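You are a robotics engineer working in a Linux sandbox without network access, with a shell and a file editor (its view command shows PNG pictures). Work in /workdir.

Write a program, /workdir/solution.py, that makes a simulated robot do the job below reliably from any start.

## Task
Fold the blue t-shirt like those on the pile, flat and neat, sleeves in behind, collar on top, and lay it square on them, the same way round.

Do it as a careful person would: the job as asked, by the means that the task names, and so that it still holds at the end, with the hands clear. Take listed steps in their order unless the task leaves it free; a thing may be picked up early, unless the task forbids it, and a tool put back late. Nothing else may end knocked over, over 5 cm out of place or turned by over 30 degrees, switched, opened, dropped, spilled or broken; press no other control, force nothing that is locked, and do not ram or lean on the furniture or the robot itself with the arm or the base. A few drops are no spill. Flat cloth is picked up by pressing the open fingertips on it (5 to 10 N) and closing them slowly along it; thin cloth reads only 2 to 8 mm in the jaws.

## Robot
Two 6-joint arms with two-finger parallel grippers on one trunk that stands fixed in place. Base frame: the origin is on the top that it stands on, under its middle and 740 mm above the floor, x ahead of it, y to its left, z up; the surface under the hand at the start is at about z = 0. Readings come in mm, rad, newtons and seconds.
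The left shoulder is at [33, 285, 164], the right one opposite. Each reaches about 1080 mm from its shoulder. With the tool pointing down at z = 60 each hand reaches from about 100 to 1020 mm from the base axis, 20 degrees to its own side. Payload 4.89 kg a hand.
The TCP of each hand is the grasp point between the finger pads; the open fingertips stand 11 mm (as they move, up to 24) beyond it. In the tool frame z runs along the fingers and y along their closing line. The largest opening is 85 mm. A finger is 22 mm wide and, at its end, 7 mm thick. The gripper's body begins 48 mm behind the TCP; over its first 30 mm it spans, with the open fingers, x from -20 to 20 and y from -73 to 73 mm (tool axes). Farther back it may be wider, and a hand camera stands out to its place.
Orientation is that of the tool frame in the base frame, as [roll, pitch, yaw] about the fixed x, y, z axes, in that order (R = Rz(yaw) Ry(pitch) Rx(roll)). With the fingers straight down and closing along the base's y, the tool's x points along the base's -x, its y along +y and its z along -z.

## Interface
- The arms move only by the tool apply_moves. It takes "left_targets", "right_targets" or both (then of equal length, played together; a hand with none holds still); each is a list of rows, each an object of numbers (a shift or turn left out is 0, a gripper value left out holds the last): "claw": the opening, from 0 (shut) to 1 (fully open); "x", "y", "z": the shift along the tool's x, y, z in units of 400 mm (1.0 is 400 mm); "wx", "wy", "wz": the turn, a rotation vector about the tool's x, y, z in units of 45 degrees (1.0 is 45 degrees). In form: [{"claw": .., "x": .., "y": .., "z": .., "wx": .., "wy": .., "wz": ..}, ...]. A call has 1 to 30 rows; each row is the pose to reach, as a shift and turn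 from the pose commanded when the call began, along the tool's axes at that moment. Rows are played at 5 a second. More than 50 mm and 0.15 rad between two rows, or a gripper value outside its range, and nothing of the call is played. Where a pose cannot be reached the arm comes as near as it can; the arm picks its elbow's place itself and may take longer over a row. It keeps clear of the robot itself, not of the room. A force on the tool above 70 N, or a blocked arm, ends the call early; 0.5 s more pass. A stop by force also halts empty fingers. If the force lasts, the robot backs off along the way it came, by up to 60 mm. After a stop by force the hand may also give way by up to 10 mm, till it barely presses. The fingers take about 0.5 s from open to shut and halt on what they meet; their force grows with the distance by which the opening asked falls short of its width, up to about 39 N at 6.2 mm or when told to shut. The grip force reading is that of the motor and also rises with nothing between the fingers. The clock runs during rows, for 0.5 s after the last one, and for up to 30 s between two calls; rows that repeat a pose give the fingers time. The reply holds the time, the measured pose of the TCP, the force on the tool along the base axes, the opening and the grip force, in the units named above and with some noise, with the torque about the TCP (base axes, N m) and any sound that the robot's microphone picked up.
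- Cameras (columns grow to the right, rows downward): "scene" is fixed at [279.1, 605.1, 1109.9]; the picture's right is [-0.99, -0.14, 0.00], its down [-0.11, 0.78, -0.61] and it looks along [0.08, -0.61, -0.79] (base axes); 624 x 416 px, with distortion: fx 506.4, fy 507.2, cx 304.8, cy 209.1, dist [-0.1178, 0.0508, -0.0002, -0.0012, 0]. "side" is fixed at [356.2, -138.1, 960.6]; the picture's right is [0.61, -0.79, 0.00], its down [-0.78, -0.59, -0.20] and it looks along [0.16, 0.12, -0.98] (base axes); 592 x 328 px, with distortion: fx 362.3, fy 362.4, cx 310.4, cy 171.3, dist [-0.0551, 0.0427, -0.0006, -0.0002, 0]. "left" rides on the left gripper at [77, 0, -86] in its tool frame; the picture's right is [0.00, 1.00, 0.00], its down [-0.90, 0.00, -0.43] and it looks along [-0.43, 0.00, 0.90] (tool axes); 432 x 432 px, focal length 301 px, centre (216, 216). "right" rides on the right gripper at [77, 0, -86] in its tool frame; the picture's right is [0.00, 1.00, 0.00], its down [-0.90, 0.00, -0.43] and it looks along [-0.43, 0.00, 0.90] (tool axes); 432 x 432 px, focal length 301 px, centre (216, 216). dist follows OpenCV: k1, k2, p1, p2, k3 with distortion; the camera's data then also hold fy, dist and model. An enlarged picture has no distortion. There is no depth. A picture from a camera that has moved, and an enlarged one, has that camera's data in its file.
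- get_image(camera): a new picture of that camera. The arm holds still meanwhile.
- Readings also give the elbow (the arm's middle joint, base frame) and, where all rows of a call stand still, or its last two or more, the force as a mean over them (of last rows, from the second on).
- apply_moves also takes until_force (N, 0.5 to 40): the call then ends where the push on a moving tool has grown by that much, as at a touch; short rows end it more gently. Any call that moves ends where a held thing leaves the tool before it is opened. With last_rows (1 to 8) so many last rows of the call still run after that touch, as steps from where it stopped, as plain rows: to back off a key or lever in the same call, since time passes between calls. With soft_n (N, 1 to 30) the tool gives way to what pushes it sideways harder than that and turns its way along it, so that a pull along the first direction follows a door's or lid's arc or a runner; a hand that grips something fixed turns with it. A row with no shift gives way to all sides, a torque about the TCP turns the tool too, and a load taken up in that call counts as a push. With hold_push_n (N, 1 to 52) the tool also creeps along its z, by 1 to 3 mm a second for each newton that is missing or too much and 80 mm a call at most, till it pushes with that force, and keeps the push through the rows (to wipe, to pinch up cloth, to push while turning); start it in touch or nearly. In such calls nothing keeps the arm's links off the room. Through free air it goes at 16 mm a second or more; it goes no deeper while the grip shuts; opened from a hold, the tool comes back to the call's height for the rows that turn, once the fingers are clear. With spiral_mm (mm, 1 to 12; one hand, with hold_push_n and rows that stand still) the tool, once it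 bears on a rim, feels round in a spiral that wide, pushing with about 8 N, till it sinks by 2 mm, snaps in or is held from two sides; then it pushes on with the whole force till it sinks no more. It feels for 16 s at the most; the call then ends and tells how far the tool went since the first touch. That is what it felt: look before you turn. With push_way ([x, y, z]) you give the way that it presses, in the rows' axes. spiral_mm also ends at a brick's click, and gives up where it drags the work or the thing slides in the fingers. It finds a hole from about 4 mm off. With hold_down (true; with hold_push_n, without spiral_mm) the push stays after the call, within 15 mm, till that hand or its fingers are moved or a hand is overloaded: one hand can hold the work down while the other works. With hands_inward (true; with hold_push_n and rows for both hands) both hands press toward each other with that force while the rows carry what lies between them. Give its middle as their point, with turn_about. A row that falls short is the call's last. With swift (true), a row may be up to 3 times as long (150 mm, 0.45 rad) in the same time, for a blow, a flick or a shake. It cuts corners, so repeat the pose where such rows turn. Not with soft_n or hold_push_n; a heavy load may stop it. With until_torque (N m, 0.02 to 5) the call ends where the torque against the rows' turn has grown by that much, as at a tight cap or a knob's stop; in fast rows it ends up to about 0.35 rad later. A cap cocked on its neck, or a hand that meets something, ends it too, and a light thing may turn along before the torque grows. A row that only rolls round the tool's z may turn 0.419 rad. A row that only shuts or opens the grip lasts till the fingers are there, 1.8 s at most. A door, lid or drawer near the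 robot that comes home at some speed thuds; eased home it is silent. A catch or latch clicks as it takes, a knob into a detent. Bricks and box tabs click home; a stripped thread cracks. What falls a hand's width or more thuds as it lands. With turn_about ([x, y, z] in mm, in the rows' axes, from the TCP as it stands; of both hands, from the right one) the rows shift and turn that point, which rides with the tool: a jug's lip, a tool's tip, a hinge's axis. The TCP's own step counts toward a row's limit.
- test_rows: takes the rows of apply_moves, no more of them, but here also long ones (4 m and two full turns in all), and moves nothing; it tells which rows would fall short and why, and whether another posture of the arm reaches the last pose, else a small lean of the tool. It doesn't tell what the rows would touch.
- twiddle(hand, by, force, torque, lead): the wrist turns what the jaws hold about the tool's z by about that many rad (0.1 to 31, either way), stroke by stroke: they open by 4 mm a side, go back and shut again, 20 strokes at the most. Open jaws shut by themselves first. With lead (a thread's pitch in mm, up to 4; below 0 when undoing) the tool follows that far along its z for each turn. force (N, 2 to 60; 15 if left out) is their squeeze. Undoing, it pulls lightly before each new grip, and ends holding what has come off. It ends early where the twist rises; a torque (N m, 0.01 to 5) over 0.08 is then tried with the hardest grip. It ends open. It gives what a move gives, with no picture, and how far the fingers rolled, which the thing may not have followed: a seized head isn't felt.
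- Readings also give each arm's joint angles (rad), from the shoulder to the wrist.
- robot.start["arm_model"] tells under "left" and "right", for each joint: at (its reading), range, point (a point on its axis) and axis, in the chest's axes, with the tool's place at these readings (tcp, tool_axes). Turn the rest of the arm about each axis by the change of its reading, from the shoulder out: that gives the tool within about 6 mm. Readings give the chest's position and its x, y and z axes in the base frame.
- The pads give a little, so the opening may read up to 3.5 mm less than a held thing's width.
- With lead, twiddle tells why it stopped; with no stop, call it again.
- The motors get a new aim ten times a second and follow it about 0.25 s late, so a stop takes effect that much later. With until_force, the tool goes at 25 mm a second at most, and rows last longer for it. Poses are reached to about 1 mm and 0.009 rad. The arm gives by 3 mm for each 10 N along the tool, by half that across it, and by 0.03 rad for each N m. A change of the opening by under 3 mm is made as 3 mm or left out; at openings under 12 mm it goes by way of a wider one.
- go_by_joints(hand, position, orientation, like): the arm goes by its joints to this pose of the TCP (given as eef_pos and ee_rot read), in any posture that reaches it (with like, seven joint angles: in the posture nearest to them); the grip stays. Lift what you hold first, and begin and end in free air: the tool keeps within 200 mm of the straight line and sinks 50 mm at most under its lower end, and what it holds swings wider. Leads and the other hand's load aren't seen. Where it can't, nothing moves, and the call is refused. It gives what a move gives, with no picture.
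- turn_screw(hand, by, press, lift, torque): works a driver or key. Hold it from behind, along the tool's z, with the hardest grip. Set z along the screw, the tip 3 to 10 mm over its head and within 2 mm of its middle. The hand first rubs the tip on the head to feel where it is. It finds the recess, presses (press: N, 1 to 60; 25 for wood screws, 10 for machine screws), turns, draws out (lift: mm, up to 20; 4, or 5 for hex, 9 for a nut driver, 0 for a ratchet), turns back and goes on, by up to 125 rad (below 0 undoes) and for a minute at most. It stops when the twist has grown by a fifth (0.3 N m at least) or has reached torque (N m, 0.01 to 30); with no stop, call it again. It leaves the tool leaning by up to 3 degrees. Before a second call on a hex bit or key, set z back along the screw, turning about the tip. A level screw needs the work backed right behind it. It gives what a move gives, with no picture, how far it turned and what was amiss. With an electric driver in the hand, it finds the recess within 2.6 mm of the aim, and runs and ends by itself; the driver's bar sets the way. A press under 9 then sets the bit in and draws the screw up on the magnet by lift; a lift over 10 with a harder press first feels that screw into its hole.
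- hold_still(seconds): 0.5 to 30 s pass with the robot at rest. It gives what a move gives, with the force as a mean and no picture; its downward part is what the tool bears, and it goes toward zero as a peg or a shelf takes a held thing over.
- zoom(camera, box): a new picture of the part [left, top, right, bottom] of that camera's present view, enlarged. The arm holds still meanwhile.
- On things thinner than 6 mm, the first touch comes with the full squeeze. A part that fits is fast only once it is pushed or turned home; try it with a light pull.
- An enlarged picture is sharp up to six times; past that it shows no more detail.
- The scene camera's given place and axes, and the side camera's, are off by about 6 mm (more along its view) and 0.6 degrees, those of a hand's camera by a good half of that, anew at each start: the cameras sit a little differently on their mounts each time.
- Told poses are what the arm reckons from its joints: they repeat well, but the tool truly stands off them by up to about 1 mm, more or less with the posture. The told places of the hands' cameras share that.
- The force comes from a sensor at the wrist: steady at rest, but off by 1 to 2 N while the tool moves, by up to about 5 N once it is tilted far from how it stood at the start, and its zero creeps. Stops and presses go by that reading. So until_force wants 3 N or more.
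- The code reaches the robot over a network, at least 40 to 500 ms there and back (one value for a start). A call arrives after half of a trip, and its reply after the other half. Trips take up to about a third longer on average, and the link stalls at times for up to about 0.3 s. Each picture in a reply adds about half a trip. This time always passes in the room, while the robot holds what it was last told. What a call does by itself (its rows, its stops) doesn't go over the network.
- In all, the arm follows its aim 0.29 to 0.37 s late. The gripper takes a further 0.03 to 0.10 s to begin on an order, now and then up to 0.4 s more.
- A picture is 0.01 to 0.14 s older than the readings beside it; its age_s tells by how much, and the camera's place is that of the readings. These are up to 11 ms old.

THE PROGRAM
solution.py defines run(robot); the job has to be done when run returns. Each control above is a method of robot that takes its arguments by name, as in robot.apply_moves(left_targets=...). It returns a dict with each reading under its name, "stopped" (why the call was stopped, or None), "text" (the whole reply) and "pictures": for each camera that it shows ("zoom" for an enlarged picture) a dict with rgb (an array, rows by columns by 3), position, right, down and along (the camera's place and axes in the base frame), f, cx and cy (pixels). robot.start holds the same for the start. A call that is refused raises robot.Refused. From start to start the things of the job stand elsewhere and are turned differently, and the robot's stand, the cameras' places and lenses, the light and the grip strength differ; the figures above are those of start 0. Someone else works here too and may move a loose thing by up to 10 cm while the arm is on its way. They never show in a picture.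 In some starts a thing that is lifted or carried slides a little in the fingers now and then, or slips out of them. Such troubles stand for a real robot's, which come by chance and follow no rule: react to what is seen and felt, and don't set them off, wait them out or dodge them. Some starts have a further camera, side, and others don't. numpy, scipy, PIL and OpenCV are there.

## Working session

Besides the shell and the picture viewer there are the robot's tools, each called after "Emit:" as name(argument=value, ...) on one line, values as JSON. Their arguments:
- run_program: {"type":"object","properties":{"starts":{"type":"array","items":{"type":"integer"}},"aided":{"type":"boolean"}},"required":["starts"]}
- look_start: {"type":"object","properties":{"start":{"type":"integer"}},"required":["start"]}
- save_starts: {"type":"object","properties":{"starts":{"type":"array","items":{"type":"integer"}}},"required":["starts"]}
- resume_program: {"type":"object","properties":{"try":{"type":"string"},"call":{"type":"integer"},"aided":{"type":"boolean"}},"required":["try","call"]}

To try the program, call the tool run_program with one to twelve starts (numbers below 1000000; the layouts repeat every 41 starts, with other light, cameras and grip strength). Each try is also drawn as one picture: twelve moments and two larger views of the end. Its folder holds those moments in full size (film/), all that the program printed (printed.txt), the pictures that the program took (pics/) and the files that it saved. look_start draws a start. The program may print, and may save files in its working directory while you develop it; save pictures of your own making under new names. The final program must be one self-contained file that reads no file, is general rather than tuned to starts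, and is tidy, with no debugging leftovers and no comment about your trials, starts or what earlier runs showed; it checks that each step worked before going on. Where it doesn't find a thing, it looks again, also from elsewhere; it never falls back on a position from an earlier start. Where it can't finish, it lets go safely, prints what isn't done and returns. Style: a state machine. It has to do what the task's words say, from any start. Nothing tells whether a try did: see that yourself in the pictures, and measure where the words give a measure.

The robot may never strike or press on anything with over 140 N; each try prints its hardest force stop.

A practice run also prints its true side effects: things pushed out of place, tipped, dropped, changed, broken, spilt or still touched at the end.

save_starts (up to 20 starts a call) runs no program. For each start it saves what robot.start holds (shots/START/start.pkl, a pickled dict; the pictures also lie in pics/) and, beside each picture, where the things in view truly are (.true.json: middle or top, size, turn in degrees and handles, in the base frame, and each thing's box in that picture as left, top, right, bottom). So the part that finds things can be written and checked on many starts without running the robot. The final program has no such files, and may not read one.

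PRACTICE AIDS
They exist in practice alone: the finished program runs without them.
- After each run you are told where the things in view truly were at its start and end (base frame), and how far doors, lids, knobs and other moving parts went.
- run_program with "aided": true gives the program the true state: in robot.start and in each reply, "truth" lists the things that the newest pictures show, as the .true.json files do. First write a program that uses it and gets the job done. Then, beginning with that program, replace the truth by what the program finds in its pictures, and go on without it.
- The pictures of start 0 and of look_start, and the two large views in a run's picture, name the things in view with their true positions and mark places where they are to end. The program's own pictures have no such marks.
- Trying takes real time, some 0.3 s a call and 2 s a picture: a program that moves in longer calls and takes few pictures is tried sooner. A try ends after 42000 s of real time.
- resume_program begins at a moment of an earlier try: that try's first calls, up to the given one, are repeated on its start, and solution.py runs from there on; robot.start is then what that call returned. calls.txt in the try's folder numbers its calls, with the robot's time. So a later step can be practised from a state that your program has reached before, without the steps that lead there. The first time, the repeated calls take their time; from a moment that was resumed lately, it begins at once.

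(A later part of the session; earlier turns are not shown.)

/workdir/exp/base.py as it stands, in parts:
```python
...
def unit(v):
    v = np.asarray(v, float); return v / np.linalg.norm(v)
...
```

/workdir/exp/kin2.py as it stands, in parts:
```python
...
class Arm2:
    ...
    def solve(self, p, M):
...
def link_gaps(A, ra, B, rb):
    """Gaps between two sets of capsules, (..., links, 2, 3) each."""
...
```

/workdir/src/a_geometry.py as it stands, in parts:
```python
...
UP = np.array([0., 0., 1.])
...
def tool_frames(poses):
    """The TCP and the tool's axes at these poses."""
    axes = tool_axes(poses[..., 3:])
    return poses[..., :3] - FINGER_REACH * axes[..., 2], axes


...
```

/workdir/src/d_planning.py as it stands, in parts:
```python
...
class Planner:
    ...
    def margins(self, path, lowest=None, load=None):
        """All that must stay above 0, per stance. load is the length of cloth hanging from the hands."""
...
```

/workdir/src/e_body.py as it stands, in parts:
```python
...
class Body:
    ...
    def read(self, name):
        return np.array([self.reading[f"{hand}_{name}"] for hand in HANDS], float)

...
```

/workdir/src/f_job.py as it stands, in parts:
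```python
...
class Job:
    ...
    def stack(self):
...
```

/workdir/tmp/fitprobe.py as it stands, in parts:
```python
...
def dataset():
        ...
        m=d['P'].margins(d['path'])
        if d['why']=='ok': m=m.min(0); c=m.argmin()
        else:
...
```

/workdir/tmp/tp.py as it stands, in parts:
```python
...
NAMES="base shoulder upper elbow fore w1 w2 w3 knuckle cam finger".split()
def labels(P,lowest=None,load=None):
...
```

```bash
cd /workdir && sed -i "s/if d\['why'\]=='ok': m=m.min(0); c=m.argmin()/if d['why']=='ok': m=m[-1]; c=m.argmin()/" tmp/fitprobe.py && python3 tmp/fitprobe.py | grep "^('ok" && cat > tmp/fp2.py <<'E'
import sys; sys.argv.append('x')
exec(open('tmp/fitprobe.py').read())
np.set_printoptions(precision=0,suppress=True,linewidth=200)
D=dataset(); lab=labels(D[0]['P'])
for d in D:
    m=d['P'].margins(d['path'])[-1]; h='LR'[d['k']]
    idx=[i for i,l in enumerate(lab) if l.startswith(h+'post')]; c=idx[m[idx].argmin()]
    idx2=[i for i,l in enumerate(lab) if l.startswith(h+'self')]; c2=idx2[m[idx2].argmin()]
    if (d['why']=='ok' and m[c]<-10) or ('body' in d['why'] and m[c]<m[c2]):
        L=d['P'].arms[d['k']].solve(d['path'][-1:,d['k']])[0][0]; j=NAMES.index(lab[c].split(':')[1])
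        print(d['why'][-6:],lab[c],round(m[c]),L[j][0],L[j][1],'f',round(d['f'],2),d['rot'],lab[c2],round(m[c2]))
print([round(d['P'].margins(d['path'])[-1][lab.index('LR'[d['k']]+'near')]) for d in D if 'body' in d['why'] and lab[d['P'].margins(d['path'])[-1].argmin()][1:] in('self:w2-upper','self:w2-shoulder','self:w1-base')])
E
python3 tmp/fp2.py
```

```text
('ok', 'axis') 2 [11. 20. 52. 85. 93.]
('ok', 'far') 30 [ -7.   4.  26.  59. 110.]
('ok', 'floor:cam') 6 [44. 47. 63. 67. 67.]
('ok', 'floor:knuckle') 20 [-39.  16.  58.  96. 108.]
('ok', 'floor:w2') 1 [-48. -48. -48. -48. -48.]
('ok', 'floor:w3') 1 [2. 2. 2. 2. 2.]
('ok', 'pair:base-cam') 3 [-25. -21.  -5.  43.  55.]
('ok', 'pair:cam-finger') 2 [-37. -34. -21.  -9.  -6.]
('ok', 'pair:cam-knuckle') 23 [-60. -40. -16.  48.  87.]
('ok', 'pair:cam-w2') 1 [28. 28. 28. 28. 28.]
('ok', 'pair:cam-w3') 44 [-90. -34. -22.  14.  83.]
('ok', 'pair:elbow-w2') 1 [27. 27. 27. 27. 27.]
('ok', 'pair:elbow-w3') 2 [43. 44. 46. 48. 49.]
('ok', 'pair:finger-knuckle') 3 [-41. -33.  -0.  13.  16.]
('ok', 'pair:knuckle-knuckle') 53 [-78. -56. -22.  57.  87.]
('ok', 'pair:knuckle-shoulder') 1 [48. 48. 48. 48. 48.]
('ok', 'pair:knuckle-w2') 1 [-17. -17. -17. -17. -17.]
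('ok', 'pair:knuckle-w3') 45 [-73. -50. -29.  -3.  74.]
('ok', 'pair:upper-w3') 1 [7. 7. 7. 7. 7.]
('ok', 'pair:w1-w2') 5 [-23. -20.   6.  35.  40.]
('ok', 'pair:w2-w3') 28 [-28. -19.  10.  51.  89.]
('ok', 'pair:w3-w3') 10 [-22. -22. -19.  43.  53.]
('ok', 'post:cam') 16 [-64. -62. -14.  85. 115.]
('ok', 'post:elbow') 4 [-46. -44. -21.  14.  22.]
('ok', 'post:fore') 1 [-65. -65. -65. -65. -65.]
('ok', 'post:knuckle') 6 [-53. -48.  20.  46.  52.]
('ok', 'post:w2') 21 [-77. -71. -39.  36.  79.]
('ok', 'post:w3') 10 [-78. -60. -42.  71.  72.]
('ok', 'self:cam-shoulder') 18 [-23.   5.  72.  84.  85.]
('ok', 'self:finger-shoulder') 2 [75. 75. 79. 82. 83.]
('ok', 'self:knuckle-shoulder') 8 [ -2.  -0.  27.  76. 106.]
('ok', 'self:w2-upper') 7 [ 11.  26.  56.  98. 100.]
('ok', 'self:w3-upper') 2 [18. 20. 29. 37. 39.]
('ok', 'sing') 27 [-75. -44. 114. 120. 120.]
('ok', 'twist') 17 [ 14.  20.  51.  83. 111.]
s body Lpost:w2 -38 [ 14.  95. 303.] [ 46. -16. 336.] f 0.95 False Lself:w2-upper 171
s body Lpost:fore -58 [ 24. 253. 554.] [ -36. -103.  402.] f 0.71 True Lself:w2-upper 259
s body Lpost:fore -16 [ 55. 298. 571.] [ 62. -75. 453.] f 0.34 False Lself:w2-upper 259
ok Lpost:w3 -44 [ 55.  47. 339.] [  9. -81. 251.] f 1.0 True Lself:w2-upper 154
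s body Lpost:w1 -9 [102. -63. 442.] [-45. -71. 442.] f 0.26 False Lself:w2-upper 258
s body Lpost:w1 -74 [133.  16. 408.] [-12.  -6. 408.] f 0.38 True Lself:w2-upper 240
s body Lpost:fore -64 [ 28. 264. 558.] [-28. -92. 404.] f 0.61 True Lself:w2-upper 259
s body Rpost:knuckle -45 [ 75. -66. 198.] [ 21.  -8. 210.] f 0.96 False Rself:w2-upper 144
s body Rpost:elbow -36 [-66. -94. 408.] [ 42. -42. 408.] f 0.77 False Rself:finger-shoulder 5
s body Rpost:elbow -5 [-142. -149.  424.] [-52. -70. 424.] f 0.55 False Rself:finger-shoulder 16
ok Lpost:knuckle -53 [ 13.  -4. 327.] [ 76. -44. 355.] f 1.0 True Lself:w2-upper 149
s body Lpost:w2 -35 [ 39.  23. 557.] [ 71. -86. 516.] f 0.41 False Lself:w2-upper 259
s body Lpost:w2 -35 [ 40.  15. 513.] [ 72. -93. 472.] f 0.43 False Lself:w2-upper 254
s body Lpost:w1 -75 [125.  13. 566.] [-21.  -6. 566.] f 0.81 False Lself:w2-upper 260
ok Lpost:w3 -78 [-13.  32. 525.] [ 17. -34. 380.] f 1.0 True Lself:w2-upper 211
ok Lpost:w3 -58 [ 59. -14. 622.] [  1.  24. 476.] f 1.0 False Lself:cam-upper 240
ok Lpost:w3 -20 [ 80.  18. 577.] [ 22.  57. 431.] f 1.0 False Lself:cam-upper 218
s body Lpost:w1 -75 [135.  24. 395.] [-10.   1. 395.] f 0.72 True Lself:w2-upper 235
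ok Lpost:w2 -77 [-14.  76. 322.] [  3. -21. 391.] f 1.0 True Lself:w2-upper 195
ok Lpost:w2 -76 [ -8.  53. 363.] [ 12. -54. 413.] f 1.0 True Lself:w2-upper 215
ok Rpost:w2 -50 [  6.  28. 456.] [ 26. 140. 493.] f 1.0 False Rself:w2-upper 258
s body Rpost:w2 -72 [-10. -26. 372.] [  8.  86. 409.] f 0.91 False Rself:w2-upper 229
ok Rpost:cam -49 [ 16.  -3. 300.] [ 43.  -9. 334.] f 1.0 False Rself:w2-upper 184
ok Rpost:w2 -52 [  6. -85. 474.] [ 33.  22. 428.] f 1.0 True Rself:w2-upper 228
ok Rpost:cam -37 [ 28.  -4. 226.] [ 64.  -8. 252.] f 1.0 False Rself:w2-upper 150
ok Rpost:cam -44 [ -4. -20. 319.] [ 24. -33. 350.] f 1.0 False Rself:w2-upper 163
ok Lpost:cam -61 [  1. -27. 230.] [  5.   8. 257.] f 1.0 False Lself:w2-upper 155
s body Lpost:cam -47 [ -1.  18. 225.] [  2.  53. 252.] f 0.91 False Lself:w2-upper 128
s body Lpost:cam -53 [ 10. -21. 176.] [ 13.  14. 202.] f 0.95 False Lself:w2-upper 126
s body Lpost:knuckle -35 [ 96.  20. 180.] [ 17.  27. 180.] f 0.89 False Lself:w2-upper 156
ok Lpost:w3 -41 [ 25.  28. 395.] [ 26.  27. 233.] f 1.0 False Lself:w2-upper 165
ok Lpost:cam -42 [ 22.  -4. 305.] [ 26.  31. 332.] f 1.0 False Lself:w2-upper 182
s body Rpost:elbow 3 [-149. -155.  424.] [-61. -73. 424.] f 0.71 True Rself:w2-upper 142
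s body Rpost:knuckle -34 [ 35.  -4. 278.] [  3. -76. 261.] f 0.98 False Rself:w2-upper 161
s body Rpost:w3 -60 [  3. -19. 346.] [107. -67. 231.] f 0.69 True Rself:w2-upper 160
s body Rpost:w3 10 [-69. -55. 529.] [ -39. -107.  378.] f 0.55 True Rself:finger-shoulder 200
s body Rpost:knuckle 2 [-51. -47. 372.] [ -49. -124.  353.] f 0.45 False Rself:w2-upper 195
s body Rpost:knuckle -23 [-28. -34. 377.] [ -26. -112.  358.] f 0.49 False Rself:w2-upper 199
ok Rpost:w3 -41 [ 34. -18. 447.] [ 76.  51. 306.] f 1.0 False Rself:w2-upper 185
s body Rpost:w2 -43 [ 29. -26. 202.] [ 54.  65. 276.] f 0.83 True Rself:w2-upper 206
s body Rpost:elbow -14 [-135. -141.  420.] [-43. -65. 420.] f 0.61 True Rself:knuckle-shoulder 131
ok Rpost:w3 -53 [ 22. -13. 563.] [ 40.  16. 405.] f 1.0 False Rself:w2-upper 233
ok Rpost:w3 -58 [  4. -33. 556.] [ 22.  -4. 398.] f 1.0 False Rself:w2-upper 225
s body Rpost:w3 -37 [-23. -42. 386.] [ 86. -40. 266.] f 0.65 True Rself:w2-upper 151
s body Rpost:elbow 61 [-208. -169.  379.] [-133.  -75.  379.] f 0.45 True Rself:finger-shoulder 93
s body Rpost:elbow 20 [-160. -168.  428.] [-76. -82. 428.] f 0.57 False Rself:finger-shoulder 44
s body Rpost:elbow 25 [-164. -171.  428.] [-82. -84. 428.] f 0.35 True Rself:finger-shoulder 84
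s body Rpost:elbow 53 [-197. -173.  398.] [-120.  -81.  398.] f 0.39 True Rself:finger-shoulder 91
ok Rpost:elbow -46 [156. -58. 366.] [ 43. -18. 366.] f 1.0 True Rself:w2-upper 263
s body Rpost:knuckle -27 [-25. -31. 371.] [ -23. -109.  353.] f 0.49 False Rself:w2-upper 198
s body Lpost:cam -48 [ 15. -13. 161.] [ 19.  21. 188.] f 0.92 False Lself:w2-upper 115
s body Lpost:cam -46 [ 17.   9. 177.] [ 20.  44. 204.] f 0.84 False Lself:w2-upper 107
s body Rpost:w1 -76 [142. -27. 369.] [ -3.  -2. 369.] f 0.88 False Rself:w2-upper 229
s body Lpost:w2 -47 [ 31.  -0. 218.] [ 54. -88. 296.] f 0.35 True Lself:w2-upper 224
s body Lpost:w2 -25 [-10. -52. 289.] [   5. -165.  329.] f 0.58 False Lself:w2-upper 250
s body Lpost:knuckle -28 [ -4. -38. 148.] [  22. -111.  168.] f 0.94 False Lself:w2-upper 163
s body Lpost:w2 -43 [ 15. -32. 273.] [  38. -144.  310.] f 0.43 False Lself:w2-upper 240
ok Rpost:w2 -49 [ 14. -62. 330.] [ 36.  24. 249.] f 1.0 True Rself:cam-shoulder 183
ok Lpost:knuckle -42 [-13. -23. 343.] [ 62. -35. 319.] f 1.0 False Lself:w2-upper 245
ok Lpost:w2 -52 [ 18.  38. 437.] [ 46. -77. 416.] f 1.0 False Lself:w2-upper 234
s body Rpost:w3 -69 [  9.  -5. 343.] [110. -62. 230.] f 0.72 True Rself:w2-upper 170
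s body Rpost:knuckle -30 [ 32. -18. 205.] [  0. -89. 187.] f 0.96 False Rself:w2-upper 115
s body Lpost:fore -5 [ 59. 299. 571.] [ 75. -71. 443.] f 0.14 True Lself:w2-upper 259
s body Lpost:w2 -72 [  2.  19. 410.] [ 25. -97. 388.] f 0.71 False Lself:w2-upper 235
ok Lpost:fore -65 [ 35. 232. 545.] [  3. -95. 331.] f 1.0 False Lself:w2-upper 257
ok Lpost:elbow -39 [122.  84. 418.] [  6.  53. 418.] f 1.0 True Lself:knuckle-upper 202
s body Lpost:w1 -7 [ 99. -66. 436.] [-48. -74. 436.] f 0.25 False Lself:w2-upper 258
s body Lpost:w2 -34 [-25. -36. 437.] [ -13. -155.  437.] f 0.17 True Lself:w2-upper 256
s body Lpost:w2 -17 [-39. -48. 447.] [ -30. -165.  426.] f 0.23 False Lself:w2-upper 258
s body Rpost:elbow 4 [-148. -156.  426.] [-60. -75. 426.] f 0.33 True Rself:finger-shoulder 76
s body Rpost:w2 -44 [ 33. -10. 203.] [ 60.  89. 266.] f 0.85 True Rself:w2-upper 216
ok Rpost:w2 -39 [ 32. -32. 356.] [ 64.  81. 380.] f 1.0 False Rself:w2-upper 220
s body Rpost:elbow 8 [-151. -160.  427.] [-64. -77. 427.] f 0.49 False Rself:finger-shoulder 27
s body Rpost:elbow -26 [-48. -92. 413.] [ 63. -46. 413.] f 0.55 True Rself:finger-shoulder 49
s body Rpost:elbow 30 [-169. -173.  425.] [-88. -85. 425.] f 0.35 True Rself:finger-shoulder 78
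ok Lpost:w2 -68 [ -8.  90. 299.] [ 15. -22. 335.] f 1.0 False Lself:w2-upper 176
s body Lpost:w2 -45 [ 15. -30. 273.] [  37. -133.  330.] f 0.59 True Lself:w2-upper 241
s body Lpost:w2 59 [  84. -108.  279.] [ 119. -218.  311.] f 0.34 False Lself:w2-upper 263
s body Lpost:w2 -41 [ 36.  10. 185.] [ 58. -68. 274.] f 0.43 True Lself:w2-upper 218
s body Lpost:w2 -56 [  7.  64. 236.] [ 34. -48. 271.] f 0.89 False Lself:w2-upper 181
s body Lpost:w2 -71 [  5.  -4. 323.] [  27. -116.  360.] f 0.56 False Lself:w2-upper 233
s body Lpost:w2 -48 [ 30.  -2. 223.] [ 53. -92. 299.] f 0.35 True Lself:w2-upper 225
ok Lpost:w2 -23 [ 35. -42. 556.] [  62. -152.  515.] f 1.0 False Lself:w2-upper 260
s body Rpost:knuckle -42 [-24.  -6. 380.] [-22. -84. 362.] f 0.65 False Rself:w2-upper 209
ok Lpost:w2 -20 [ 40. -42. 518.] [  68. -152.  477.] f 1.0 False Lself:w2-upper 259
s body Rpost:knuckle -3 [-47. -43. 370.] [ -45. -120.  352.] f 0.45 False Rself:w2-upper 196
s body Rpost:upper 63 [ 147. -313.  164.] [-155.  -68.  336.] f 0.67 True Rself:knuckle-shoulder 83
s body Lpost:fore -69 [ 33. 232. 544.] [ -1. -80. 309.] f 0.49 True Lself:w2-upper 256
ok Lpost:w2 -16 [ 50.  43. 369.] [ 90. -70. 374.] f 1.0 False Lself:w2-upper 215
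s body Lpost:w1 -4 [ 99. -69. 355.] [-48. -76. 355.] f 0.26 False Lself:w2-upper 255
s body Lpost:elbow -43 [127.  80. 411.] [ 12.  47. 411.] f 0.94 True Lself:knuckle-upper 254
s body Lpost:w2 -36 [ -7. -41. 344.] [  10. -157.  369.] f 0.19 True Lself:w2-upper 249
ok Rpost:w2 -69 [ -9. -89. 344.] [ 15.  26. 368.] f 1.0 False Rself:w2-upper 189
s body Rpost:w1 -78 [133. -20. 394.] [-12.   2. 394.] f 0.96 True Rself:w2-upper 237
s body Rpost:w3 -26 [-45. -58. 366.] [ 77. -47. 260.] f 0.75 True Rself:w2-upper 136
ok Rpost:w2 -71 [-22. -95. 432.] [ -3.  21. 456.] f 1.0 False Rself:w2-upper 216
s body Rpost:cam -59 [  2.  -5. 240.] [ 30. -27. 267.] f 0.48 False Rself:w2-upper 137
ok Rpost:cam -59 [-25.  11. 416.] [  3. -10. 443.] f 1.0 False Rself:w2-upper 229
s body Rpost:cam -60 [ -3.   9. 269.] [ 25. -13. 295.] f 0.48 False Rself:w2-upper 159
s body Rpost:w3 -32 [-33. -49. 380.] [ 81. -43. 265.] f 0.58 True Rself:w2-upper 146
s body Rpost:cam -41 [ 24.  -1. 179.] [ 35. -34. 206.] f 0.95 False Rself:w2-upper 87
ok Rpost:cam -64 [  1.   1. 282.] [ 13. -32. 310.] f 1.0 False Rself:w2-upper 144
s body Rpost:w3 -75 [ -9.  -9. 383.] [ 53.  25. 238.] f 0.97 False Rself:w2-upper 169
ok Rpost:w2 -68 [ -3. -62. 333.] [ 20.  50. 369.] f 1.0 False Rself:w2-upper 202
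ok Rpost:cam -63 [ -6.  23. 237.] [  6. -10. 265.] f 1.0 False Rself:w2-upper 135
s body Lpost:knuckle -34 [ 97.  20. 159.] [ 17.  28. 159.] f 0.9 False Lself:w2-upper 148
s body Lpost:cam -61 [  3.   2. 232.] [  6.  37. 259.] f 0.92 False Lself:w2-upper 141
s body Lpost:knuckle -20 [112.  26. 125.] [ 32.  34. 125.] f 0.89 False Lself:w2-upper 131
[36, 33, 36, 36, 32, 37, 38, 38, 32, 33, 33, 38, 31, 37, 39, 34, 38, 35, 33, 37, 38, 40, 40, 31, 35, 39, 36, 38, 33, 35, 39, 35, 36, 32, 36, 36, 36, 34, 36, 35, 35, 36, 36, 37, 35, 35, 35, 39, 39, 39, 35, 33, 38, 37, 32, 34, 32, 32, 32, 32, 38, 35, 38, 38, 37, 33, 34, 30, 35, 37, 37, 40, 35, 38, 39, 37, 36, 36]
```

```bash
cd /workdir && cat > tmp/fp3.py <<'E'
import sys; sys.argv.append('x')
exec(open('tmp/fitprobe.py').read())
np.set_printoptions(precision=0,suppress=True,linewidth=200)
D=[d for d in dataset() if d['why']=='ok' or 'meet' in d['why']]
def frames(arm,pose):
    L,m=arm.solve(pose[None]); L=L[0]; tcp,ax=tool_frames(pose)
    base=arm.base; normal=unit(L[1,1]-L[1,0]); elbow=L[4,0]; wrist=L[4,1]; mid=L[5,1]; flange=L[6,1]
    return np.array([base,normal,L[2,0],L[2,1],elbow,wrist,mid,flange,unit(flange-mid),tcp,ax[:,0],ax[:,1],ax[:,2]]),m[0,1]
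F=np.array([[frames(d['P'].arms[k],d['path'][-1,k])[0] for k in (d['k'],1-d['k'])] for d in D])
near=np.array([frames(d['P'].arms[d['k']],d['path'][-1,d['k']])[1] for d in D])
kind=np.array([0 if d['why']=='ok' else 1 if 'other' in d['why'] else 2 for d in D]); op=np.array([d['open'] for d in D])
keep=(near>42)&np.array([d['f']>0.02 for d in D]); F,kind,op=F[keep],kind[keep],op[keep]
init=dict(base=[15,62],shoulder=[38,153,62],upper=[50],elbow=[10,140,62],fore=[42],w1=[-25,0,42],w2=[-20,5,41],w3=[-20,-100,38],knuckle=[-72,30,22,0.2],cam=[80,-88,45,-115,20],box=[-45,-110,-45,-125,15],finger=[-50,10,14,.3],post=[0,80,-200,22],plate=[-70,50,75,30],foot=[45])
names=list(init); x0=np.concatenate([init[n] for n in names]).astype(float); cut=np.cumsum([len(init[n]) for n in names])[:-1]
def unpack(x): return dict(zip(names,np.split(x,cut)))
def links(p,f):
    base,n,sh,kn,el,wr,mid,fl,ah,tcp,x,y,z=f.transpose(1,0,2); o=op[:,None]
    ky=p['knuckle'][1]+p['knuckle'][3]*o
    L=[(base-110*UP,base+p['base'][0]*UP),(base+p['shoulder'][0]*n,base+p['shoulder'][1]*n),(sh,kn),(el+p['elbow'][0]*n,el+p['elbow'][1]*n),(el,wr),
       (wr+p['w1'][0]*n,mid+p['w1'][1]*n),(mid+p['w2'][0]*ah,fl+p['w2'][1]*ah),(fl+p['w3'][0]*z,tcp+p['w3'][1]*z),
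       (tcp+p['knuckle'][0]*z-ky*y,tcp+p['knuckle'][0]*z+ky*y)]+[(tcp+c[0]*x+c[1]*z,tcp+c[2]*x+c[3]*z) for c in (p['cam'],p['box'])]+[(tcp+p['finger'][0]*z+s*o/2*y,tcp+p['finger'][1]*z+s*o/2*y) for s in (1,-1)]
    R=np.array([p['base'][1],p['shoulder'][2],p['upper'][0],p['elbow'][2],p['fore'][0],p['w1'][2],p['w2'][2],p['w3'][2],p['knuckle'][2],p['cam'][4],p['box'][4],p['finger'][2],p['finger'][2]])
    return np.stack([np.stack(l,-2) for l in L],-3),R
N="base shoulder upper elbow fore w1 w2 w3 knuckle cam box f1 f2".split()
def gaps(x,full=False):
    p=unpack(x); A,R=links(p,F[:,0]); B,_=links(p,F[:,1])
    post=np.array([[[p['post'][0],0,80],[p['post'][2],0,900]],[[p['plate'][0],0,p['plate'][2]],[p['plate'][1],0,p['plate'][2]]],[[0,0,0],[0,0,20.]]]); pr=np.array([p['post'][3],p['plate'][3],p['foot'][0]])
    pair=link_gaps(A,R,B,R); body=np.concatenate([link_gaps(A[:,5:],R[5:],A[:,:3],R[:3]),link_gaps(A[:,2:],R[2:],post,pr),link_gaps(A[:,8:],R[8:],A[:,3:5],R[3:5])],-1)
    return (pair,body) if full else (pair.min(-1),body.min(-1))
def res(x):
    pair,body=gaps(x); g=np.where(kind==1,pair,body)-3; o=np.where(kind==1,body,pair)
    r=np.where(kind==0,np.minimum(np.minimum(pair,body),0),np.where(g>0,2*g,g))
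    return np.concatenate([r,np.where(kind>0,np.minimum(o,0),0),(x-x0)*0.15])
x=least_squares(res,x0,loss='soft_l1',f_scale=5,diff_step=None,max_nfev=25).x
np.set_printoptions(precision=1)
for k,v in unpack(x).items(): print(k,v)
pair,body=gaps(x,True); R=collections.defaultdict(list)
lp=['-'.join(sorted((a,b))) for a in N for b in N]; lb=[f'self {a}-{b}' for a in N[5:] for b in N[:3]]+[f'{b}-{a}' for a in N[2:] for b in('post','plate','foot')]+[f'self {a}-{b}' for a in N[8:] for b in N[3:5]]
for i in range(len(kind)):
    g,l=(pair[i],lp) if kind[i]==1 else (body[i],lb) if kind[i]==2 else (np.append(pair[i],body[i]),lp+lb)
    if kind[i] or g.min()<0: R[kind[i],l[g.argmin()]].append(g.min())
for k in sorted(R): print(k,len(R[k]),np.percentile(R[k],[0,10,50,90,100]).round())
E
time python3 tmp/fp3.py
```

```text
base [25.5 74. ]
shoulder [ 38.3 144.8  87.2]
upper [49.8]
elbow [ 10.  157.9  71.4]
fore [66.4]
w1 [ -1.  -34.2  65.6]
w2 [-28.1   3.5  37.8]
w3 [ -31.7 -191.4   39.4]
knuckle [-63.2  60.    5.    0.2]
cam [  82.4 -102.3   41.8 -116.6   13.5]
box [ -53.1 -123.2  -54.4 -123.9    4.5]
finger [-46.6  19.    8.9   0.3]
post [   9.5   80.  -197.8   16.1]
plate [-70.   38.5  84.8  29.6]
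foot [45.]
(np.int64(0), 'base-cam') 1 [-1. -1. -1. -1. -1.]
(np.int64(0), 'box-cam') 3 [-7. -6. -4. -2. -2.]
(np.int64(0), 'cam-f1') 1 [-13. -13. -13. -13. -13.]
(np.int64(0), 'cam-knuckle') 2 [-12. -11.  -7.  -3.  -2.]
(np.int64(0), 'cam-w3') 2 [-29. -26. -18.  -9.  -7.]
(np.int64(0), 'f1-f2') 2 [-1. -1. -0. -0. -0.]
(np.int64(0), 'f1-knuckle') 3 [-13. -12.  -8.  -2.  -1.]
(np.int64(0), 'f2-knuckle') 1 [-1. -1. -1. -1. -1.]
(np.int64(0), 'knuckle-knuckle') 3 [-8. -8. -7. -2. -1.]
(np.int64(0), 'knuckle-w3') 5 [-15. -15.  -9.  -4.  -3.]
(np.int64(0), 'post-cam') 1 [-1. -1. -1. -1. -1.]
(np.int64(0), 'post-elbow') 2 [-9. -8. -5. -2. -1.]
(np.int64(0), 'post-fore') 1 [-6. -6. -6. -6. -6.]
(np.int64(0), 'self cam-fore') 2 [-12. -11.  -8.  -5.  -5.]
(np.int64(0), 'self cam-shoulder') 1 [-5. -5. -5. -5. -5.]
(np.int64(0), 'w1-w2') 1 [-3. -3. -3. -3. -3.]
(np.int64(0), 'w1-w3') 1 [-1. -1. -1. -1. -1.]
(np.int64(0), 'w2-w3') 1 [-0. -0. -0. -0. -0.]
(np.int64(1), 'base-knuckle') 3 [-1. -1.  0.  5.  6.]
(np.int64(1), 'box-box') 5 [-3. -2. -1.  1.  1.]
(np.int64(1), 'box-cam') 7 [-8. -7. -1.  1.  2.]
(np.int64(1), 'box-fore') 3 [-8. -8. -6.  3.  5.]
(np.int64(1), 'box-knuckle') 4 [-3. -2.  1.  4.  5.]
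(np.int64(1), 'box-w1') 1 [-8. -8. -8. -8. -8.]
(np.int64(1), 'box-w2') 18 [-5. -3.  2.  9.  9.]
(np.int64(1), 'box-w3') 61 [-17.  -9.  -1.   7.  15.]
(np.int64(1), 'cam-f1') 4 [-16. -13.  -6.   6.  10.]
(np.int64(1), 'cam-f2') 1 [-3. -3. -3. -3. -3.]
(np.int64(1), 'cam-fore') 7 [-1. -0.  5.  9. 10.]
(np.int64(1), 'cam-knuckle') 8 [-15. -12.  -4.   3.   3.]
(np.int64(1), 'cam-shoulder') 9 [-6. -4.  9. 23. 24.]
(np.int64(1), 'cam-upper') 2 [13. 13. 16. 19. 19.]
(np.int64(1), 'cam-w1') 2 [3. 3. 5. 6. 6.]
(np.int64(1), 'cam-w2') 3 [1. 2. 6. 7. 7.]
(np.int64(1), 'cam-w3') 20 [-11.  -3.   2.   8.  12.]
(np.int64(1), 'elbow-elbow') 20 [-11.  -6.   0.   9.  17.]
(np.int64(1), 'elbow-knuckle') 2 [ 8.  8. 10. 11. 12.]
(np.int64(1), 'elbow-w2') 1 [-5. -5. -5. -5. -5.]
(np.int64(1), 'elbow-w3') 8 [-8. -5. 10. 22. 24.]
(np.int64(1), 'f1-knuckle') 2 [-12. -11.  -6.  -0.   1.]
(np.int64(1), 'f1-shoulder') 1 [4. 4. 4. 4. 4.]
(np.int64(1), 'f2-shoulder') 2 [-7. -6. -5. -4. -4.]
(np.int64(1), 'fore-w1') 2 [-7. -6. -6. -5. -5.]
(np.int64(1), 'fore-w2') 100 [-5. -2.  2.  5. 17.]
(np.int64(1), 'fore-w3') 59 [-25.  -6.   2.   6.   8.]
(np.int64(1), 'knuckle-shoulder') 7 [-4. -3. -1. 10. 14.]
(np.int64(1), 'knuckle-w1') 3 [-3. -1.  9. 12. 13.]
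(np.int64(1), 'knuckle-w3') 5 [-7. -7.  4.  7.  8.]
(np.int64(1), 'shoulder-w2') 1 [15. 15. 15. 15. 15.]
(np.int64(1), 'upper-w2') 2 [ 1.  3.  9. 16. 17.]
(np.int64(1), 'upper-w3') 9 [-7. -6. -1.  1.  3.]
(np.int64(1), 'w1-w2') 7 [-3. -2.  1.  3.  3.]
(np.int64(1), 'w1-w3') 13 [-4. -3. -1.  3.  7.]
(np.int64(1), 'w2-w2') 151 [-2.  0.  2.  4.  5.]
(np.int64(1), 'w2-w3') 369 [-4.  0.  2.  5.  9.]
(np.int64(1), 'w3-w3') 95 [-3. -1.  2.  5.  9.]
(np.int64(2), 'plate-f1') 5 [-9. -9.  1.  5.  6.]
(np.int64(2), 'post-box') 1 [11. 11. 11. 11. 11.]
(np.int64(2), 'post-cam') 9 [1. 2. 5. 6. 8.]
(np.int64(2), 'post-elbow') 20 [-20. -18. -14.   6.  86.]
(np.int64(2), 'post-f1') 3 [5. 5. 6. 7. 7.]
(np.int64(2), 'post-f2') 2 [ 9.  9. 10. 10. 10.]
(np.int64(2), 'post-fore') 3 [-22. -22. -18. -16. -16.]
(np.int64(2), 'post-knuckle') 5 [-0.  0.  4.  8. 10.]
(np.int64(2), 'post-w2') 23 [-5. -2.  2.  4.  6.]
(np.int64(2), 'post-w3') 7 [0. 0. 2. 5. 6.]
(np.int64(2), 'self cam-shoulder') 65 [-9. -3.  1.  4.  7.]
(np.int64(2), 'self f1-shoulder') 27 [-11.  -8.   0.   5.   7.]
(np.int64(2), 'self knuckle-shoulder') 48 [-7. -2.  0.  8. 14.]
(np.int64(2), 'self w1-base') 3 [1. 1. 3. 4. 4.]
real	0m59.133s
user	0m54.259s
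sys	0m6.520s
```

```bash
cd /workdir && ls && wc -l src/* && cat build.sh && cat src/a_geometry.py src/b_shirt.py
```

```text
build.sh
exp
lib_dev.py
pics
runs
shots
show.sh
solution.py
src
start0
tmp
tools_montage.py
  112 src/a_geometry.py
   88 src/b_shirt.py
  201 src/c_vision.py
  204 src/d_planning.py
   94 src/e_body.py
  333 src/f_job.py
    1 src/y_variant.py
   63 src/z_hooks.py
 1096 total
#!/bin/bash
# build.sh [dev] [extra files]: assembles solution.py
cd /workdir
cat src/a_*.py src/b_*.py src/c_*.py src/d_*.py src/e_*.py src/f_*.py > solution.py
if [ "$1" = dev ]; then shift; cat src/z_hooks.py "$@" >> solution.py; fi
python3 -c "import ast;ast.parse(open('solution.py').read())" && wc -l solution.py
"""Folds the blue t-shirt like those on the pile and lays it square on them.

Lengths are in mm, angles in degrees. A hand's pose is (x, y, z, roll, pitch, heading): the place
of its closed fingertips, and its turn from pointing down. The heading is the fingers' closing
line, and a positive pitch leans the hand's body that way. A stance is the poses of both hands,
a path is a row of stances.
"""
import itertools
import math
from dataclasses import dataclass, replace
from enum import Enum, auto

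import cv2
import numpy as np
from scipy.linalg import block_diag
from scipy.ndimage import map_coordinates
from scipy.optimize import least_squares
from scipy.spatial.transform import Rotation

HANDS = ("left", "right")
UP = np.array([0., 0., 1.])
TOOL_DOWN = np.array([[0., 1., 0.], [1., 0., 0.], [0., 0., -1.]])
FULL_OPENING = 85.
FINGER_REACH = 24.
FINGER_THICKNESS = 7.
CAMERA_FROM_TIPS = np.array([77., 0., -110.])
CAMERA_TILT = 25.5
VIEW_HEADINGS = (90., 0., -90., 180.)


class Setback(Exception):
    """A step did not go as planned."""


# ---------------------------------------------------------------- geometry

def way(heading):
    """The level unit vector of a heading."""
    angle = np.radians(heading)
    return np.stack([np.cos(angle), np.sin(angle), 0 * angle], -1)


def heading_of(vector):
    return math.degrees(math.atan2(vector[1], vector[0]))


def wrap(angle):
    return (angle + 180) % 360 - 180


def dot(a, b):
    return (a * b).sum(-1)


def length(vector):
    return np.sqrt(dot(vector, vector))


def unit(vector):
    return vector / length(vector)[..., None]


def turned(vector, angle):
    """The vector turned about the upright axis."""
    return vector[..., :1] * way(angle) + vector[..., 1:2] * way(angle + 90) + vector[..., 2:] * UP


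def sample(keys, ticks):
    """Values between the keys, at fractional indices."""
    index = np.minimum(ticks.astype(int), len(keys) - 2)
    share = (ticks - index).reshape((-1,) + (1,) * (keys.ndim - 1))
    return keys[index] * (1 - share) + keys[index + 1] * share


def tool_axes(angles):
    turn = Rotation.from_euler("xyz", np.reshape(angles, (-1, 3)), degrees=True).as_matrix()
    return (turn @ TOOL_DOWN).reshape(np.shape(angles) + (3,))


def tool_frames(poses):
    """The TCP and the tool's axes at these poses."""
    axes = tool_axes(poses[..., 3:])
    return poses[..., :3] - FINGER_REACH * axes[..., 2], axes


def spread(poses, senses, opening):
    """The poses in which the jaws stand open, with the inner fingertips at the given places.

    A sense is +1 where the heading points from the inner finger to the outer one, else -1.
    """
    axes = tool_axes(poses[..., 3:])
    drawn_back = FINGER_REACH - np.interp(opening, [0, 20, 40, 60, 85], [24, 23.7, 22, 18.5, 11])
    result = poses.copy()
    result[..., :3] += np.reshape(senses, (-1, 1)) * axes[..., 1] * opening / 2 + axes[..., 2] * drawn_back
    return result


def raised(poses, height):
    return poses + np.array([0, 0, height, 0, 0, 0])


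def link_gaps(links_a, radii_a, links_b, radii_b):
    """Gaps between each capsule of one set and each of another; a set is (..., links, 2, 3)."""
    a0, b0 = links_a[..., :, None, 0, :], links_b[..., None, :, 0, :]
    da, db, apart = links_a[..., :, None, 1, :] - a0, links_b[..., None, :, 1, :] - b0, a0 - b0
    aa, bb, ab, ar, br = dot(da, da), dot(db, db), dot(da, db), dot(da, apart), dot(db, apart)
    s = np.clip((ab * br - ar * bb) / np.maximum(aa * bb - ab * ab, 1e-6), 0, 1)
    t = np.clip((ab * s + br) / bb, 0, 1)
    s = np.clip((ab * t - ar) / aa, 0, 1)
    gaps = length(apart + da * s[..., None] - db * t[..., None]) - np.reshape(radii_a, (-1, 1)) - radii_b
    return gaps.reshape(gaps.shape[:-2] + (-1,))


# ---------------------------------------------------------------- the shirt's shape

# Half the outline of the flat shirt: u runs from the hem to the collar, v to the side.
PATTERN = np.array([(0, 0), (0, 166), (264, 166), (247, 205), (337, 261), (349, 252), (385, 193), (406, 153),
                    (425, 104), (440, 67), (452, 54), (440, 33), (435, 0)], float)
COLLAR_U = PATTERN[:, 0].max()
SHOULDER_U = 425.
PRINT_U = 304.
ACROSS = 0
USUAL_CREASES = {1: (95., 95.), -1: (95., 95.), ACROSS: (226., 226.)}


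def pattern_field(border=300):
    """Signed distances to the flat outline on a 1 mm grid, and the grid's origin."""
    outline = np.vstack([PATTERN, PATTERN[::-1] * (1, -1)])
    origin = outline.min(0) - border
    inside = np.zeros((outline.max(0) + border - origin).astype(int), np.uint8)
    cv2.fillPoly(inside, [(outline - origin)[:, ::-1].astype(np.int32)], 1)
    field = [cv2.distanceTransform(mask, cv2.DIST_L2, cv2.DIST_MASK_PRECISE) for mask in (1 - inside, inside)]
    return cv2.GaussianBlur(field[0] - field[1] + inside, (0, 0), 1.), origin


PATTERN_FIELD, PATTERN_ORIGIN = pattern_field()


@dataclass(frozen=True)
class Shirt:
    """A shirt's place, and the creases that cut its outline.

    Creases 1 and -1 are the side folds, as half widths at the hem and at the shoulder. Crease
    ACROSS is the fold below the chest, as its u on side -1 and on side 1.
    """
    origin: np.ndarray
    heading: float
    creases: dict
    top: float = 0.

    def at(self, u, v):
        return self.origin + u * way(self.heading) + v * way(self.heading + 90)

    def local(self, points):
        offset = points - self.origin
        return offset @ way(self.heading), offset @ way(self.heading + 90)

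    def moved(self, change, pivot):
        """The shirt shifted by x and y and turned about the pivot."""
        x, y, turn = change
        return replace(self, origin=pivot + turned(self.origin - pivot, turn) + (x, y, 0), heading=self.heading + turn)

    def half_width(self, side, u):
        hem, shoulder = self.creases[side]
        return hem + (shoulder - hem) * u / SHOULDER_U

    def outside(self, points):
        """How far the points lie outside the outline; below 0 inside."""
        u, v = self.local(points)
        distance = map_coordinates(PATTERN_FIELD, [u - PATTERN_ORIGIN[0], v - PATTERN_ORIGIN[1]],
                                   order=1, mode="nearest", output=float)
        for side in (1, -1):
            if side in self.creases:
                distance = np.maximum(distance, side * v - self.half_width(side, u))
        if ACROSS in self.creases:
            low, high = self.creases[ACROSS]
            distance = np.maximum(distance, (low + high) / 2 + (high - low) * v / (2 * USUAL_CREASES[1][0]) - u)
        return distance

    def middle(self):
        return self.at((np.mean(self.creases.get(ACROSS, 0.)) + COLLAR_U) / 2, 0)

    def box(self):
        """Middle, heading, length and width of a shirt that is folded all the way."""
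        ends = (np.mean(self.creases[ACROSS]), COLLAR_U)
        spine = [self.at(u, (self.half_width(1, u) - self.half_width(-1, u)) / 2) for u in ends]
        width = sum(self.half_width(side, np.mean(ends)) for side in (1, -1))
        return np.mean(spine, 0), heading_of(spine[1] - spine[0]), ends[1] - ends[0], width

    def edge_height(self):
        return self.top - 10 if self.top else 2. + 3 * len(self.creases)


def shirt_folded(*creases, top=0.):
    return Shirt(np.zeros(3), 0., {crease: USUAL_CREASES[crease] for crease in creases}, top)


PACKET = (1, -1, ACROSS)
STAGES = ((), (1,), (-1,), (1, -1), PACKET)
```

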